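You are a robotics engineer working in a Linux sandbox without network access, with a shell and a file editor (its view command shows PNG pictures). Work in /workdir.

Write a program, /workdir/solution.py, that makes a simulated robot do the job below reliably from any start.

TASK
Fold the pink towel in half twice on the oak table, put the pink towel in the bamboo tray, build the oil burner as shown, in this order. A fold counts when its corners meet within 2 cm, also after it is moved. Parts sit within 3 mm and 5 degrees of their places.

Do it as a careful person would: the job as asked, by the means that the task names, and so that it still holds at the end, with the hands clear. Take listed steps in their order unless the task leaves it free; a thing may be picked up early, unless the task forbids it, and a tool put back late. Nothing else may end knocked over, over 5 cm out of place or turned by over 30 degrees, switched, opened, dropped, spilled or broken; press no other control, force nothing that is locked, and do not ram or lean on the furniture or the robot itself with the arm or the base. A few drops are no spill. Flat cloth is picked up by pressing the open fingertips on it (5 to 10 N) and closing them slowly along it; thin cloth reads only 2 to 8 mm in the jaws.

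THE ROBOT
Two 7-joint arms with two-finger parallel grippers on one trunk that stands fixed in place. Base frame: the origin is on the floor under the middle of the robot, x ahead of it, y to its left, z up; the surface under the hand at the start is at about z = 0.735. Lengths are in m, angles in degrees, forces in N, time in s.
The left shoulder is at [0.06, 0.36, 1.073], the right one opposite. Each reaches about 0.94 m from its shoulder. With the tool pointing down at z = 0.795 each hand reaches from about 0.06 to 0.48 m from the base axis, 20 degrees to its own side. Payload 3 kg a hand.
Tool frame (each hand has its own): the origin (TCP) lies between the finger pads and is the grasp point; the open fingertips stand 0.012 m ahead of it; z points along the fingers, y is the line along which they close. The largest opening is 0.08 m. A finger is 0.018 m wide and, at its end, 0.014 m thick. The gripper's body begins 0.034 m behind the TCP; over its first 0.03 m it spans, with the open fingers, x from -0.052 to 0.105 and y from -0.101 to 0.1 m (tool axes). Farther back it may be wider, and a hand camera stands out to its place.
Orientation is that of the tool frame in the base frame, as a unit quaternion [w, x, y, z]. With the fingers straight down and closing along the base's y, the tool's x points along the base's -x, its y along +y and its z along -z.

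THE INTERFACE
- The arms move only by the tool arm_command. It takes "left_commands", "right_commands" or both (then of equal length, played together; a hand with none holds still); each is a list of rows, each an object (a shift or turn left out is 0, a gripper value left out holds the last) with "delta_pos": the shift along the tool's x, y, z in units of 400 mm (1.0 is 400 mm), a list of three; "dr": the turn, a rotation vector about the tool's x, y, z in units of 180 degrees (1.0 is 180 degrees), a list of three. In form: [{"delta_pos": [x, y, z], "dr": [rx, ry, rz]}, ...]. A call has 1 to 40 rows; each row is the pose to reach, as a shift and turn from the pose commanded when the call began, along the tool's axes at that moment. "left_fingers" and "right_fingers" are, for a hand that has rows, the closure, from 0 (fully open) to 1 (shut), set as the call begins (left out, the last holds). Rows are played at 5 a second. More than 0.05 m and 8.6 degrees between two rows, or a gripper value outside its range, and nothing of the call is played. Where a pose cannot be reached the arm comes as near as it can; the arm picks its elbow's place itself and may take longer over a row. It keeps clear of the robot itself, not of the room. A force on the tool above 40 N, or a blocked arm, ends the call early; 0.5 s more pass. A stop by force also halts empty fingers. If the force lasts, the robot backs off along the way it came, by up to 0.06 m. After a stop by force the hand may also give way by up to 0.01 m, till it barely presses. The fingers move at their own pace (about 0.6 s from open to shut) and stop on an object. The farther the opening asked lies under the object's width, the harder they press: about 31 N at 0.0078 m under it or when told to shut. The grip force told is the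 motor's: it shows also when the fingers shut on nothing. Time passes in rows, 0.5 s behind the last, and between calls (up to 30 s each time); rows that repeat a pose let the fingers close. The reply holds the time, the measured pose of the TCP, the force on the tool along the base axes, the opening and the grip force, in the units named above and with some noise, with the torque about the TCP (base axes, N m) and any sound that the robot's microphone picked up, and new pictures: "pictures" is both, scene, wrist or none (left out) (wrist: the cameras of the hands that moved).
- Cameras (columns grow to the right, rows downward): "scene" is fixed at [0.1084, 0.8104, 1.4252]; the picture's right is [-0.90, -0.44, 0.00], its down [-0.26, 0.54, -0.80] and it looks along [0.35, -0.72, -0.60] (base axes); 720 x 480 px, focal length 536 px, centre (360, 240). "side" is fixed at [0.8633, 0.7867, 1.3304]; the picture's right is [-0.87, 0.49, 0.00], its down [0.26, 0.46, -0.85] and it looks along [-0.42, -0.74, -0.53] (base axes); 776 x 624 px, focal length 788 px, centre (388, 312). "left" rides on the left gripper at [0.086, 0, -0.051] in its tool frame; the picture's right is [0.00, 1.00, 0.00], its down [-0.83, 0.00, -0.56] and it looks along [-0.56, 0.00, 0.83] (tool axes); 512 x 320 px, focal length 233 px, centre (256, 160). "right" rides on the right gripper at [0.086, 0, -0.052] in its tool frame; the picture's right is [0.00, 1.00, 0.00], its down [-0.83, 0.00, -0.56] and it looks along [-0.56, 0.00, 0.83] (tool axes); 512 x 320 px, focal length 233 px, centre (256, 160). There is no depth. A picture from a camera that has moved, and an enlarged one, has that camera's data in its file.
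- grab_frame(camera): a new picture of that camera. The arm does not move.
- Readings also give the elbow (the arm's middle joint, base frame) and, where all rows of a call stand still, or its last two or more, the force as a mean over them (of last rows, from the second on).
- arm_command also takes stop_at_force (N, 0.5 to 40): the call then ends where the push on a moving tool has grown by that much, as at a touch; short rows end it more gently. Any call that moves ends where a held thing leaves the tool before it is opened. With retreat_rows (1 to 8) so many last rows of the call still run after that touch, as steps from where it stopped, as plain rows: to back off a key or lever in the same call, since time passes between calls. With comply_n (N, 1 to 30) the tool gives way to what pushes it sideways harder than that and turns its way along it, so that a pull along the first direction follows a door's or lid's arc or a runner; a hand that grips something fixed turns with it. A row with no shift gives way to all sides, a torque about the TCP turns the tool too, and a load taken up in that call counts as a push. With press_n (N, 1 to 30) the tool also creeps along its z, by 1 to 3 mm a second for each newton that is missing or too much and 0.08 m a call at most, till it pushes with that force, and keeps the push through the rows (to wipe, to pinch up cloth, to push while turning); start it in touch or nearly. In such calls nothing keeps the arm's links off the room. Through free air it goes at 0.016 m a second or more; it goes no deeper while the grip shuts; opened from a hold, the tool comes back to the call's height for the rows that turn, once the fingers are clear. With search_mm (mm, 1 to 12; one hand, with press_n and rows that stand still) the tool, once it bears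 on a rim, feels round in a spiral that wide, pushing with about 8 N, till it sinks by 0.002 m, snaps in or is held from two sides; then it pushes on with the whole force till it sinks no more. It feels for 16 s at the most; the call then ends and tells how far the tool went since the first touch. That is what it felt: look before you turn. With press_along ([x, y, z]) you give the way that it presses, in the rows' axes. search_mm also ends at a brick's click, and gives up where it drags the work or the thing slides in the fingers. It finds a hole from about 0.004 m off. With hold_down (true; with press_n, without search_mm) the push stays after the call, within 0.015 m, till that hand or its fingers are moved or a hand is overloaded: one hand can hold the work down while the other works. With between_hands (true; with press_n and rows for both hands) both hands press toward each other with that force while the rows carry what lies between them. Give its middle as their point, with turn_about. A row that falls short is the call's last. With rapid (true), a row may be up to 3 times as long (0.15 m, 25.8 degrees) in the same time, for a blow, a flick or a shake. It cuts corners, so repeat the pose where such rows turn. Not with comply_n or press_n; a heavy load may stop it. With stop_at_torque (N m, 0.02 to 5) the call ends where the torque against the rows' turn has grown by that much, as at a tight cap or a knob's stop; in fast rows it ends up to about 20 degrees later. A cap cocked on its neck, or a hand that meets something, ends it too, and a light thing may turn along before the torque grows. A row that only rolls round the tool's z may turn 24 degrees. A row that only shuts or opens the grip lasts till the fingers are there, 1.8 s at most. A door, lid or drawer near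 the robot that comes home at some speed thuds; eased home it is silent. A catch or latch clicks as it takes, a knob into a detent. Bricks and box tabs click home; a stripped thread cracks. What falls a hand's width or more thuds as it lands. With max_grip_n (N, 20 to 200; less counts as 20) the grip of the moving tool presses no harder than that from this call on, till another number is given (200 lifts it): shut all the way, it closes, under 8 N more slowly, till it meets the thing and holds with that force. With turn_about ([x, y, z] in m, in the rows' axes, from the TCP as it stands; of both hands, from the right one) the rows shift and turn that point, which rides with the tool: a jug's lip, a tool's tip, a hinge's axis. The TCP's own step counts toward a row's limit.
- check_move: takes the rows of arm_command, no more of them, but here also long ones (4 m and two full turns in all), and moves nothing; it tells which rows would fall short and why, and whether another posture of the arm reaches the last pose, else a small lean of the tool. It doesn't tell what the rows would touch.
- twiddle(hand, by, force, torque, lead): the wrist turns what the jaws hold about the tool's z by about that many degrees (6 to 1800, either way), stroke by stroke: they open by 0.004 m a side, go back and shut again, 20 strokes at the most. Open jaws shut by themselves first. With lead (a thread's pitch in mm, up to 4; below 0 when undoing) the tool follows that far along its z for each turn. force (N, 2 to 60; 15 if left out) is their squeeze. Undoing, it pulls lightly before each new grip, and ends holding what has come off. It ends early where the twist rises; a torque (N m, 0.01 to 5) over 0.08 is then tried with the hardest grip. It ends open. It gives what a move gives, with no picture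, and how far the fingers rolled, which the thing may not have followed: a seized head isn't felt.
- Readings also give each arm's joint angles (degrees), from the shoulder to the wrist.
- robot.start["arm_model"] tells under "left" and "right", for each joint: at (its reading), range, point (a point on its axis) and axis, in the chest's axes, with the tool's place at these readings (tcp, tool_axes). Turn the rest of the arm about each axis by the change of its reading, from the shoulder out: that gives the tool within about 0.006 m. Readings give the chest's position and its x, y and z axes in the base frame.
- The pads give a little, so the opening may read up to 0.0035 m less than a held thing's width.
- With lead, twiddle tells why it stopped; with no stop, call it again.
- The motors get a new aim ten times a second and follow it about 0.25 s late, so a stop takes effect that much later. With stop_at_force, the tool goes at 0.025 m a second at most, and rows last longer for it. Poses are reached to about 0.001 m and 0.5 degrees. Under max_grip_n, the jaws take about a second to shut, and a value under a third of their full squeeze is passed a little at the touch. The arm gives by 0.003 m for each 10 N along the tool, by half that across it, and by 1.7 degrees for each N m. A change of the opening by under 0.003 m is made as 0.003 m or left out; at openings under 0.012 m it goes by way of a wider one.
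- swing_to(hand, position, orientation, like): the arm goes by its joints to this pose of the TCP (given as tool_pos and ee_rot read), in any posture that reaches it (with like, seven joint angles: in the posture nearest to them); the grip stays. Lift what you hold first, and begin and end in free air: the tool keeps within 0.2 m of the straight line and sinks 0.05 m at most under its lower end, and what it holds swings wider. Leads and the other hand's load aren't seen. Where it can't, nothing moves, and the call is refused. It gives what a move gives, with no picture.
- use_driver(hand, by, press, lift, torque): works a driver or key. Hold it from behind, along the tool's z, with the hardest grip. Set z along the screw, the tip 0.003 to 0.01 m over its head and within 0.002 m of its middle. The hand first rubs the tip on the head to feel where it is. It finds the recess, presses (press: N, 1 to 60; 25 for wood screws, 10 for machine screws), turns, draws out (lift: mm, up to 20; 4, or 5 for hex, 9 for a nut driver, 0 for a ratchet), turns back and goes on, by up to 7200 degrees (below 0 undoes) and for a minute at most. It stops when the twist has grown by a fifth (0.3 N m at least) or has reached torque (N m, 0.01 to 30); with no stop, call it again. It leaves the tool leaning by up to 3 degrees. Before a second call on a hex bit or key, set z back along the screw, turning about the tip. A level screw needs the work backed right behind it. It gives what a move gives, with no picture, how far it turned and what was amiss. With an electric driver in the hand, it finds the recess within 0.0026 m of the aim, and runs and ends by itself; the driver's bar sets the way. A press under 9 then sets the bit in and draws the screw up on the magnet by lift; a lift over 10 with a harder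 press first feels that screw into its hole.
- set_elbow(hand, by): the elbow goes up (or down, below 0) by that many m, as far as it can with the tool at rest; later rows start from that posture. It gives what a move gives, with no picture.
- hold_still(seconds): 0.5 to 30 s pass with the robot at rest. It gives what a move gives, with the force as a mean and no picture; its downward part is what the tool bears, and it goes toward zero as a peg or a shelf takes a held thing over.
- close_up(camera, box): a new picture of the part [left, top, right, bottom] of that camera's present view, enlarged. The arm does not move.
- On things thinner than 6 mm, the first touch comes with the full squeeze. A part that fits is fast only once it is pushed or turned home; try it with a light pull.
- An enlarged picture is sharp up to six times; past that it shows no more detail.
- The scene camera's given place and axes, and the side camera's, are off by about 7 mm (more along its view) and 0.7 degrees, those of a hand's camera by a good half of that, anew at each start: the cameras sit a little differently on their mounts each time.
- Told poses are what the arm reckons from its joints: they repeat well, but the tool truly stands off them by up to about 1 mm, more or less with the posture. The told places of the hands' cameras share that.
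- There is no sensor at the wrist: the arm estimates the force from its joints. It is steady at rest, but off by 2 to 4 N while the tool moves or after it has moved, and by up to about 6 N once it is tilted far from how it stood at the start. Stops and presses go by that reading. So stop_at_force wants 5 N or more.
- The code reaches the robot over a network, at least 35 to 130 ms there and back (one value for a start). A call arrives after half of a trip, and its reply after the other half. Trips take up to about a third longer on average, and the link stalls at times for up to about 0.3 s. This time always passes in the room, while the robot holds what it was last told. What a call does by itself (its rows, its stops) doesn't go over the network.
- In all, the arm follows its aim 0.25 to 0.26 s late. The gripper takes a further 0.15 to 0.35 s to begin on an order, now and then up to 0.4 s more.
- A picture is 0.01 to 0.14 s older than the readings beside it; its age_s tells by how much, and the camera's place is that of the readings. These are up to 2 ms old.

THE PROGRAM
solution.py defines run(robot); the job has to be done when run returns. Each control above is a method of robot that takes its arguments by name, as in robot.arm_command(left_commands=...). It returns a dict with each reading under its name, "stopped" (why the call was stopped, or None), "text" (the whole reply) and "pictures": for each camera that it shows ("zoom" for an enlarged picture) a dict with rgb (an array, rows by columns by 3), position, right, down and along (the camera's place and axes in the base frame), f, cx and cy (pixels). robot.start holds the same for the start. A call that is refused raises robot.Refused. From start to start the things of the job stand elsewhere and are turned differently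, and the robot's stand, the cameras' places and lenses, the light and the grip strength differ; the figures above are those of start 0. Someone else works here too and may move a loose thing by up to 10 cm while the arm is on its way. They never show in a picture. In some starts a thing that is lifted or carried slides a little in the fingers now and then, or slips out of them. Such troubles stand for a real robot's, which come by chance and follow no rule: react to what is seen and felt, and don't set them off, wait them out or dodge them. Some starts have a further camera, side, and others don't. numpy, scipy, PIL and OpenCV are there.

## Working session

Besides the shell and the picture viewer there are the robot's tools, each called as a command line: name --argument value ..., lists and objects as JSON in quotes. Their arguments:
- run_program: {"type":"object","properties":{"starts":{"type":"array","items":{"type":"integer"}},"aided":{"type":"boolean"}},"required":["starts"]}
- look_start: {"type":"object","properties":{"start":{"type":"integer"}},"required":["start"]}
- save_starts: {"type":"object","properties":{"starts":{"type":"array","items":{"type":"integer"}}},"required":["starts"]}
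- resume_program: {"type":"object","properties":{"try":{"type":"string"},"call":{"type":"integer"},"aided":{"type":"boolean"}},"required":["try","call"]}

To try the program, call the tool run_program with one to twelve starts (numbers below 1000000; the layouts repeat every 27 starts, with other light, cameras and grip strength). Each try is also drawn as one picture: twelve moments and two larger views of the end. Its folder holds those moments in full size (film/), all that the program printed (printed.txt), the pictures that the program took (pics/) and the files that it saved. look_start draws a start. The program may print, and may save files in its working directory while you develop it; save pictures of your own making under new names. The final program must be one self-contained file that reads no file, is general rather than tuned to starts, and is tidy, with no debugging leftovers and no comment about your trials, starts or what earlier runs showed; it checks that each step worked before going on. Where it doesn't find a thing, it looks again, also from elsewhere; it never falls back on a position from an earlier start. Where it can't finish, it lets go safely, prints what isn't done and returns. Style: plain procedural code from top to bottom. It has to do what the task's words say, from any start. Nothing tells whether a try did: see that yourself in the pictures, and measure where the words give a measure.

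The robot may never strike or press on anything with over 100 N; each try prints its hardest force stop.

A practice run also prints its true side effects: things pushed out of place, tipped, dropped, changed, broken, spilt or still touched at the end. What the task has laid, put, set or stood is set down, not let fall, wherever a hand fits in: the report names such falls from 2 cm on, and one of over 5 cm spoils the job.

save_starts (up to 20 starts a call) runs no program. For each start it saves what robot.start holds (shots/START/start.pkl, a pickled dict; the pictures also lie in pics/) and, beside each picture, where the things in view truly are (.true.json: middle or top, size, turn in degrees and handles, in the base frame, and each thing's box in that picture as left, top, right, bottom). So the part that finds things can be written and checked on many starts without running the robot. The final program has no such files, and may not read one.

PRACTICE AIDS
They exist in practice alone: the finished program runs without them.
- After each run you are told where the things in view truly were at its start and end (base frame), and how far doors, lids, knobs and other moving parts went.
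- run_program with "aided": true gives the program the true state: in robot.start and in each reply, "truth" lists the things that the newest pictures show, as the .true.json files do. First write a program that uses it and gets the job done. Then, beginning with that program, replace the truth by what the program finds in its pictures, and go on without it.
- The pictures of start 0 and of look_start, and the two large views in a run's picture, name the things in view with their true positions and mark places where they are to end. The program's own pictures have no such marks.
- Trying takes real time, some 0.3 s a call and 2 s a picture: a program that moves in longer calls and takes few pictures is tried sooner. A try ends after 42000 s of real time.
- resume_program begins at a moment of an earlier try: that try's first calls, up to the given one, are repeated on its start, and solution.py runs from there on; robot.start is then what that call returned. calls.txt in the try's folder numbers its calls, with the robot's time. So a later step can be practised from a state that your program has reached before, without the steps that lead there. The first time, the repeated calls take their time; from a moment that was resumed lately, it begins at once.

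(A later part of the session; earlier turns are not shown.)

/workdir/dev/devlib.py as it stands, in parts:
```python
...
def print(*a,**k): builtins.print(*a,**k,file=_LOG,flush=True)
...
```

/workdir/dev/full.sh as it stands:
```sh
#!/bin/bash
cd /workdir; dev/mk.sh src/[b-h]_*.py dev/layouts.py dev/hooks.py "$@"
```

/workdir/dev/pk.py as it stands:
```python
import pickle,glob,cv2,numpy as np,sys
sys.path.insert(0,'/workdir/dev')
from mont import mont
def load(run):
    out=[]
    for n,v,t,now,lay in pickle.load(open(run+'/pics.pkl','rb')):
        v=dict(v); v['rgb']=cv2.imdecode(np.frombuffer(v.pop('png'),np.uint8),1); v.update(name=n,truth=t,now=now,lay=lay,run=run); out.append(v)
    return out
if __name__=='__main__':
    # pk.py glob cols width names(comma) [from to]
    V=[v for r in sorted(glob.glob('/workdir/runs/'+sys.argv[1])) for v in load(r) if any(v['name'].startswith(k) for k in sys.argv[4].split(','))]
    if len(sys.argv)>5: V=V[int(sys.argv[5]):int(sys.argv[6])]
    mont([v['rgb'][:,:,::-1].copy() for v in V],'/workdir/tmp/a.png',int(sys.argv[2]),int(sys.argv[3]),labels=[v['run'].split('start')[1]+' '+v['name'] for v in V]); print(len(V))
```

```bash
cd /workdir && for s in 246 250; do echo == $s; tail -n 90 runs/093_start$s/calls.txt | awk '{printf "%s %s %s | ", $1,$2,$4}'; echo; ls runs/093_start$s/pics | grep png | sort -n | tail -n 45 | tr '\n' ' '; echo; ls runs/093_start$s runs/093_start$s/film| tr '\n' ' '; done; cat dev/res.py
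```

```text
== 246
741 1526.8 arm_command | 742 1526.9 grab_frame | 743 1540.4 arm_command | 744 1540.5 grab_frame | 745 1544.2 arm_command | 746 1544.3 grab_frame | 747 1549.1 arm_command | 748 1549.2 grab_frame | 749 1550.5 arm_command | 750 1550.6 grab_frame | 751 1553.1 arm_command | 752 1553.2 grab_frame | 753 1554.5 arm_command | 754 1554.6 grab_frame | 755 1566.3 arm_command | 756 1566.4 grab_frame | 757 1568.1 arm_command | 758 1568.2 grab_frame | 759 1570.7 arm_command | 760 1570.8 grab_frame | 761 1572.5 arm_command | 762 1572.6 grab_frame | 763 1586.3 arm_command | 764 1586.4 grab_frame | 765 1590.1 arm_command | 766 1590.5 grab_frame | 767 1595.2 arm_command | 768 1595.3 grab_frame | 769 1596.6 arm_command | 770 1596.7 grab_frame | 771 1600.0 arm_command | 772 1600.1 grab_frame | 773 1601.4 arm_command | 774 1601.5 grab_frame | 775 1613.0 arm_command | 776 1613.2 grab_frame | 777 1614.8 arm_command | 778 1614.9 grab_frame | 779 1617.4 arm_command | 780 1617.5 grab_frame | 781 1619.2 arm_command | 782 1619.4 grab_frame | 783 1632.6 arm_command | 784 1632.7 grab_frame | 785 1636.3 arm_command | 786 1636.5 grab_frame | 787 1641.2 arm_command | 788 1641.3 grab_frame | 789 1642.6 arm_command | 790 1642.8 grab_frame | 791 1645.3 arm_command | 792 1645.4 grab_frame | 793 1647.4 arm_command | 794 1647.6 grab_frame | 795 1659.0 arm_command | 796 1659.2 grab_frame | 797 1660.6 arm_command | 798 1660.7 grab_frame | 799 1663.2 arm_command | 800 1663.3 grab_frame | 801 1665.0 arm_command | 802 1665.2 grab_frame | 803 1678.9 arm_command | 804 1679.1 grab_frame | 805 1682.8 arm_command | 806 1682.9 grab_frame | 807 1687.6 arm_command | 808 1687.7 grab_frame | 809 1689.0 arm_command | 810 1689.1 grab_frame | 811 1691.5 arm_command | 812 1691.7 grab_frame | 813 1693.1 arm_command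 | 814 1693.2 grab_frame | 815 1704.8 arm_command | 816 1705.0 grab_frame | 817 1706.4 arm_command | 818 1706.6 grab_frame | 819 1709.1 arm_command | 820 1709.2 grab_frame | 821 1711.1 arm_command | 822 1711.2 grab_frame | 823 1724.8 arm_command | 824 1725.0 grab_frame | 825 1725.9 arm_command | 826 1727.2 arm_command | 827 1728.0 arm_command | 828 1729.3 arm_command | 829 1732.1 arm_command | 830 1733.2 arm_command | 
791_left.png 793_left.png 795_left.png 797_left.png 799_left.png 801_left.png 803_left.png 805_left.png 807_left.png 809_left.png 812_left.png 814_left.png 816_left.png 818_left.png 820_left.png 822_left.png 824_left.png 826_left.png 828_left.png 830_left.png 832_left.png 834_left.png 836_left.png 838_left.png 840_left.png 842_left.png 844_left.png 846_left.png 848_left.png 850_left.png 853_left.png 855_left.png 857_left.png 859_left.png 861_left.png 863_left.png 865_left.png 867_left.png 869_left.png 871_left.png 873_left.png 875_left.png 877_left.png 879_left.png 881_left.png 
runs/093_start246: calls.txt film film.png pics printed.txt solution.py  runs/093_start246/film: 00_0s.png 01_65s.png 02_133s.png 03_195s.png 04_275s.png 05_387s.png 06_597s.png 07_825s.png 08_1070s.png 09_1267s.png 10_1481s.png 11_1733s.png == 250
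1548 3013.8 grab_frame | 1549 3015.4 arm_command | 1550 3015.4 grab_frame | 1551 3017.7 arm_command | 1552 3017.8 grab_frame | 1553 3019.3 arm_command | 1554 3019.4 grab_frame | 1555 3038.8 arm_command | 1556 3038.8 grab_frame | 1557 3040.9 arm_command | 1558 3040.9 grab_frame | 1559 3043.3 arm_command | 1560 3043.3 grab_frame | 1561 3045.4 arm_command | 1562 3045.4 grab_frame | 1563 3065.1 arm_command | 1564 3065.1 grab_frame | 1565 3069.5 arm_command | 1566 3069.6 grab_frame | 1567 3070.4 arm_command | 1568 3072.3 arm_command | 1569 3072.3 grab_frame | 1570 3074.3 arm_command | 1571 3076.1 arm_command | 1572 3076.1 grab_frame | 1573 3077.3 arm_command | 1574 3080.5 arm_command | 1575 3081.6 arm_command | 1576 3082.9 arm_command | 1577 3086.6 arm_command | 1578 3086.6 grab_frame | 1579 3090.4 arm_command | 1580 3090.4 grab_frame | 1581 3091.2 arm_command | 1582 3093.1 arm_command | 1583 3093.2 grab_frame | 1584 3094.3 arm_command | 1585 3098.1 arm_command | 1586 3098.2 grab_frame | 1587 3099.8 arm_command | 1588 3099.8 grab_frame | 1589 3102.0 arm_command | 1590 3102.0 grab_frame | 1591 3103.6 arm_command | 1592 3103.7 grab_frame | 1593 3123.3 arm_command | 1594 3123.4 grab_frame | 1595 3125.4 arm_command | 1596 3125.4 grab_frame | 1597 3127.8 arm_command | 1598 3127.9 grab_frame | 1599 3129.9 arm_command | 1600 3129.9 grab_frame | 1601 3153.2 arm_command | 1602 3153.2 grab_frame | 1603 3157.4 arm_command | 1604 3157.4 grab_frame | 1605 3158.2 arm_command | 1606 3160.3 arm_command | 1607 3160.4 grab_frame | 1608 3161.6 arm_command | 1609 3165.5 arm_command | 1610 3165.6 grab_frame | 1611 3167.1 arm_command | 1612 3167.2 grab_frame | 1613 3169.6 arm_command | 1614 3169.6 grab_frame | 1615 3171.2 arm_command | 1616 3172.0 set_elbow | 1617 3172.1 grab_frame | 1618 3189.8 set_elbow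 | 1619 3191.6 arm_command | 1620 3192.4 set_elbow | 1621 3192.4 grab_frame | 1622 3193.3 set_elbow | 1623 3195.3 arm_command | 1624 3196.5 set_elbow | 1625 3196.6 grab_frame | 1626 3198.9 arm_command | 1627 3199.0 grab_frame | 1628 3201.0 arm_command | 1629 3201.0 grab_frame | 1630 3222.8 arm_command | 1631 3222.9 grab_frame | 1632 3223.7 arm_command | 1633 3224.8 arm_command | 1634 3225.6 arm_command | 1635 3226.7 arm_command | 1636 3229.0 arm_command | 1637 3230.0 arm_command | 
1599_left.png 1601_left.png 1603_left.png 1605_left.png 1607_left.png 1609_left.png 1611_left.png 1613_left.png 1615_left.png 1617_left.png 1619_left.png 1621_left.png 1623_left.png 1625_left.png 1628_left.png 1630_left.png 1632_left.png 1634_left.png 1636_left.png 1638_left.png 1641_left.png 1644_left.png 1650_left.png 1652_left.png 1655_left.png 1658_left.png 1660_left.png 1662_left.png 1664_left.png 1666_left.png 1668_left.png 1670_left.png 1672_left.png 1674_left.png 1676_left.png 1679_left.png 1682_left.png 1684_left.png 1686_left.png 1689_left.png 1693_left.png 1697_left.png 1700_left.png 1702_left.png 1704_left.png 
runs/093_start250: calls.txt film film.png pics printed.txt solution.py  runs/093_start250/film: 00_0s.png 01_79s.png 02_190s.png 03_295s.png 04_458s.png 05_866s.png 06_1076s.png 07_1472s.png 08_1808s.png 09_2229s.png 10_3039s.png 11_3230s.png # res.py RUN NAME index extra.py : build solution.py that resumes with the world of that picture
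import sys,subprocess; sys.path.insert(0,'/workdir/dev')
from pk import load
import numpy as np,pickle,glob,os
W={}
for r in sorted(glob.glob('/workdir/runs/'+sys.argv[1])):
    A=load(r); V=[v for v in A if v['name']==sys.argv[2]]
    if not V: continue
    v=V[int(sys.argv[3])]; M={}
    for u in A:
        p,R=u['tool']; al=np.array([-0.5623,0,0.8269]); ri=R.T@u['right']
        M[u['hand']+' mount']=np.r_[R.T@(u['position']-p),np.arcsin(np.cross([0,1,0],ri)@al)]
    S=[u for u in A if u['name']=='strip' and u['now']['t']<=v['now']['t']]
    if S:
        c=np.array([t for t in S[-1]['truth'] if t['name']=='pink towel'][0]['own_corners']); l=np.argsort(c[:,1]); M['roles']=sorted(l[:2],key=lambda k:c[k,2])+sorted(l[2:],key=lambda k:-c[k,2])
    W[round(v['now']['t'],1)]=dict(v['lay'],M=M,joints=None); print(os.path.basename(r),'call',v['lay']['call'],'t',v['now']['t'])
open('/workdir/tmp/res_w.py','w').write('WORLDS=pickle.loads(%r)\n'%pickle.dumps(W)+'''
def _run(robot):
    state.update(robot=robot,now=robot.start,calls=0)
    L=WORLDS[min(WORLDS,key=lambda t:abs(t-robot.start['t']))]; world.update(L['world']); state['lay']={'n':L['n']}; state.update(L['M'])
    robot.start=dict(robot.start,**{'left_joint angles':[7,7,6,108,-1,65,13],'right_joint angles':[7,7,5,110,-1,63,12]})
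    job()
''')
subprocess.run(['/workdir/dev/full.sh','tmp/res_w.py',*sys.argv[4:]])
```

```bash
cd /workdir && cat > dev/mont.py <<'E'
import sys,glob,os,cv2,numpy as np
run,a,b,out=sys.argv[1],int(sys.argv[2]),int(sys.argv[3]),sys.argv[4]
cols=int(sys.argv[5]) if len(sys.argv)>5 else 7
F=sorted(glob.glob(f'/workdir/runs/{run}/pics/*.png'),key=lambda f:int(os.path.basename(f).split('_')[0]))
F=[f for f in F if a<=int(os.path.basename(f).split('_')[0])<=b]
w=1960//cols;h=w*320//512
T=[]
for f in F:
    im=cv2.resize(cv2.imread(f),(w,h),interpolation=cv2.INTER_AREA); cv2.putText(im,os.path.basename(f)[:-4],(3,14),0,0.5,(0,0,255),2); T.append(im)
while len(T)%cols:T.append(T[0]*0)
cv2.imwrite(out,np.vstack([np.hstack(T[i:i+cols]) for i in range(0,len(T),cols)]));print(len(F))
E
python3 dev/mont.py 093_start246 670 805 tmp/m246.png; python3 dev/mont.py 093_start250 1575 1704 tmp/m250.png; cat src/e_survey.py
```

```text
53
52
# ---------------------------------------------------------------- looking

def placed(hand, picture, tool):
    return dict(mounted(picture, tool, state[hand + ' mount']), gap=gap(hand))


def snap(hand, name=''):
    """A picture from a hand's camera; the darkest of several if they are over-exposed."""
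    pictures = []
    while len(pictures) < 8 and all(washed_out(picture) > 0.28 for picture in pictures):
        pictures.append(call('grab_frame', camera=hand)['pictures'][hand])
    view = placed(hand, min(pictures, key=washed_out), pose(hand))
    keep(name, hand, view)  # DEV
    return view


def make_way(hand):
    if not gripping([hand]):
        park(hand)


def look_at(hand, target, distance, name='', yaws=(0, -30, 30, -60, 60, -90, 90), pitches=(21, 30, 10, 40, 0, -10, -20), opening=None):
    """Take a picture from above, with the target clear of the fingers."""
    make_way(OTHER[hand])
    points, stands = obstacles(), []
    for yaw in yaws:
        for pitch in pitches:
            R = down(yaw, pitch)
            p = target - R @ (distance * unit([-0.365, 0, 0.931]) + CAMERA)
            stands.append((strain(hand, p, R) + max(0, 0.02 - clearance(p, R, 0.08, points)), len(stands), p, R))
    travel({hand: min(stands)[2:]}, 0.9, opening and {hand: opening}, rest=1)
    return snap(hand, name)


def survey():
    """Calibrate the hands' cameras and find the table, the leaflet and the bamboo tray."""
    shots = [(hand, state['now']['pictures'][hand], pose(hand)) for hand in HANDS]
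    for enough, stands in ((0.6, ((0.62, 0.3, 30), (0.52, 0.25, 5), (0.42, 0.33, 30))),
                           (0.4, ((0.48, 0.42, 35), (0.55, 0.18, 20), (0.68, 0.22, 0)))):
        for x, y, pitch in stands:
            travel({hand: (np.array([x, y * SIDE[hand], 1.12]), down(0, pitch)) for hand in HANDS}, 1.05, rest=2)
            shots += [(hand, call('grab_frame', camera=hand)['pictures'][hand], pose(hand)) for hand in HANDS]
        for hand in HANDS:
            state[hand + ' mount'] = np.median([fit_mount(picture, gap(hand))[0] for by, picture, _ in shots if by == hand], 0)
        views = [placed(*shot) for shot in shots]
        for (hand, _, _), view in zip(shots, views): keep('survey', hand, view)  # DEV
        world.clear()
        edge, _, table = find_shape(views, (1, 0, 0), TABLE, table_edges)
        world.update(front=edge[0], middle=edge[1])
        foot, yaw, leaflet = find_shape(views, (-0.7, 0, 1), TABLE, leaflet_edge, np.arange(-24, 25, 1.5), 0.18)
        world['leaflet'] = foot, yaw
        centre, yaw, bamboo = find_shape(views, (0.3, 0.4, 0.3), TABLE + 0.02, bamboo_edges, np.arange(-9, 10, 3))
        world['bamboo'] = centre, yaw
        note_survey(table, leaflet, bamboo)  # DEV
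        if table > 0.4 and leaflet > enough and bamboo > 0.3:
            return
    raise Trouble('the table, the leaflet or the bamboo tray was not found')


def find_bamboo():
    """Look at the bamboo tray once more and note its place."""
    view = look_at('right', world['bamboo'][0], 0.36, 'bamboo', opening=0.08)
    centre, yaw, score = find_shape([view], (0.3, 0.4, 0.3), TABLE + 0.02, bamboo_edges, world['bamboo'][1] + np.arange(-9, 10, 3))
    note_bamboo(centre, yaw, score)  # DEV
    if score > 0.3:
        world['bamboo'] = centre, yaw


def level_at(p):
    """The height of what a loose part stands on."""
    return TABLE + 0.004 * (inside(p, *world['tray'], 0.27, 0.22) > 0)


def colour_map(views, kind):
    """How much of a bottle's amber, or of the chimney's teal, is seen above each place on the table."""
    maps = []
    for view in views:
        r, g, b = cv2.split(cv2.GaussianBlur(view['rgb'].astype(np.float32), (0, 0), 0.6))
        tint = np.clip((np.minimum(6 * (r - 1.45 * g), 12 * (g - 1.1 * b)) if kind == 'bottle' else 8 * (g - 1.1 * r)) / (r + 20), 0, 1)
        tint *= on_table(locate(view, pixel_grid(view), TABLE), -0.008)
        # A small pink patch may be a bottle rather than the towel.
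        towel = towel_mask(view)
        if towel.sum() > 800:
            tint[ndimage.binary_dilation(towel, iterations=4)] = 0
        tint[hidden_mask(view)] = np.nan
        maps += [ndimage.maximum_filter(ndimage.gaussian_filter(sample(tint, project(view, table_map(z))), 1.5, truncate=2), 5)
                 for z in (0.745, 0.758, 0.772)]
    return seen_mean(np.array(maps))


def fallen_part(views, kind, guess, foot):
    """The fit of a lying part near a guess, if the nearest pictures agree on it more than on one that stands on this foot."""
    views, fits = sorted(views, key=lambda view: apart(view['position'], guess))[:3], []
    for middle, yaw, _ in (fit_lying(view, kind, guess, 0.03, np.arange(0, 360, 12)) for view in views[:2]):
        for back, turn in ((0, 0), (0, 180), (0.017, 180)):
            each = [fit_lying(view, kind, middle - back * heading(yaw), 0.004, [yaw + turn]) for view in views]
            fits.append((np.mean([fit[2] for fit in each]), max(each, key=lambda fit: fit[2])))
    lying, fit = max(fits, key=lambda fit: fit[0])
    standing = np.mean([fit_part(view, kind, foot, 0.004)[1] for view in views])
    return (at(fit[0], level_at(fit[0])), *fit[1:]) if lying > max(0.38, standing) else None


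def guesses(views, kind):
    """Places where a part of this kind may be, each with a weight and with whether it may lie on its side there."""
    shape, grid = PARTS[kind], table_map(TABLE)
    maps, found = [], []
    if kind == 'bottle':
        maps.append((colour_map(views, kind), 5, True))
    else:
        rim = circle(ORIGIN, shape['radius'])
        maps.append((match(from_above(views, shape['colour'], TABLE + 0.002 + shape['height']), lambda yaw: rim)[0], 5, False))
    if kind == 'chimney':
        teal = colour_map(views, kind) * (inside(grid, *world['base'], 0.17, 0.08) < 0)
        maps.append((0.42 * ndimage.gaussian_filter(teal, 6), 1, True))
    for hints, count, may_lie in maps:
        hints[~on_table(grid) | (inside(grid, *world['bamboo'], 0.284, 0.23) > -0.015)] = 0
        for _ in range(count):
            cell = np.unravel_index(np.argmax(hints), hints.shape)
            found.append((at(grid[cell], level_at(grid[cell])), np.sqrt(max(hints[cell], 0)), may_lie))
            hints[np.linalg.norm(grid - grid[cell], axis=2) < 0.03] = 0
    return found


def likeliest_part(views, kind, taken):
    """The likeliest part of a kind, away from those taken: its place, its yaw if it lies on its side, and its score."""
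    best = ORIGIN, None, 0
    for guess, weight, may_lie in guesses(views, kind):
        fits = [(foot, None, score) for foot, score in (fit_part(view, kind, guess, 0.012) for view in views)]
        foot, _, score = max(fits, key=lambda fit: fit[2])
        fallen = may_lie and 0.8 * weight > max(0.27, best[2]) and score < 0.7 and fallen_part(views, kind, guess, foot)
        if fallen:
            fits, weight = [fallen], max(weight, 0.75)
        for foot, lies, score in fits:
            if score * weight > best[2] and all(apart(foot, part['foot']) > extent(part) + 0.01 for part in taken):
                best = foot, lies, score * weight
    return best


def move_base(centre, yaw):
    """Note a new place of the base; the parts that are built in go with it."""
    before, was = world.get('base', (centre, yaw))
    turn = (yaw - was + 90) % 180 - 90
    for part in world['parts']:
        if part['built']:
            part['foot'] = centre + Rotation.from_euler('z', turn, degrees=True).apply(part['foot'] - before)
    world['base'] = centre, was + turn


def find_parts():
    """Find the parts tray, the base and all the parts that are not yet built in."""
    built = [part for part in world.get('parts', []) if part['built']]
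    missing = sorted(ORDER[len(built):], key=lambda kind: -PARTS[kind]['radius'])
    park('right')
    views = []
    for stands in (((0.2, 0.42), (0.32, 0.42), (0.32, 0.15), (0.2, 0.15)), ((0.1, 0.0), (0.38, 0.0), (0.38, 0.3), (0.1, 0.3))):
        world['parts'] = list(built)
        for depth, across in stands:
            y = world['middle'] + across
            x = np.clip(world['front'] + depth, 0.42, min(0.66, 0.62 + 0.7 * y))
            travel({'left': (np.array([x, y, 1.04]), down(0, 30))}, 1.04, {'left': 0.08}, rest=2)
            views.append(snap('left', 'parts'))
        *world['tray'], tray = find_shape(views, (-1, 0, 0.5), TABLE + 0.009, tray_edges, np.arange(-90, 90, 2))
        centre, yaw, base = find_shape(views, TEAL, TABLE + 0.018, lambda yaw: base_edges(ORIGIN, yaw), np.arange(-90, 90, 3))
        move_base(centre, yaw)
        scores = [tray, base]
        for kind in missing:
            foot, lies, score = likeliest_part(views, kind, world['parts'])
            if score <= 0.3 and len(views) > 4 and kind == ORDER[len(built)]:
                # A part that was let go over its seat stands higher than the others.
                seated, fit = max((fit_part(view, kind, seat_for(kind), 0.012) for view in views), key=lambda fit: fit[1])
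                if fit > max(0.3, 1.5 * score):
                    foot, lies, score = seated, None, fit
            world['parts'].append(dict(kind=kind, foot=foot, lies=lies, built=False))
            scores.append(score)
        note_parts(scores)  # DEV
        if min(scores) > (0.2 if len(views) > 4 else 0.3):
            return
    raise Trouble('not all parts of the oil burner were found')
```

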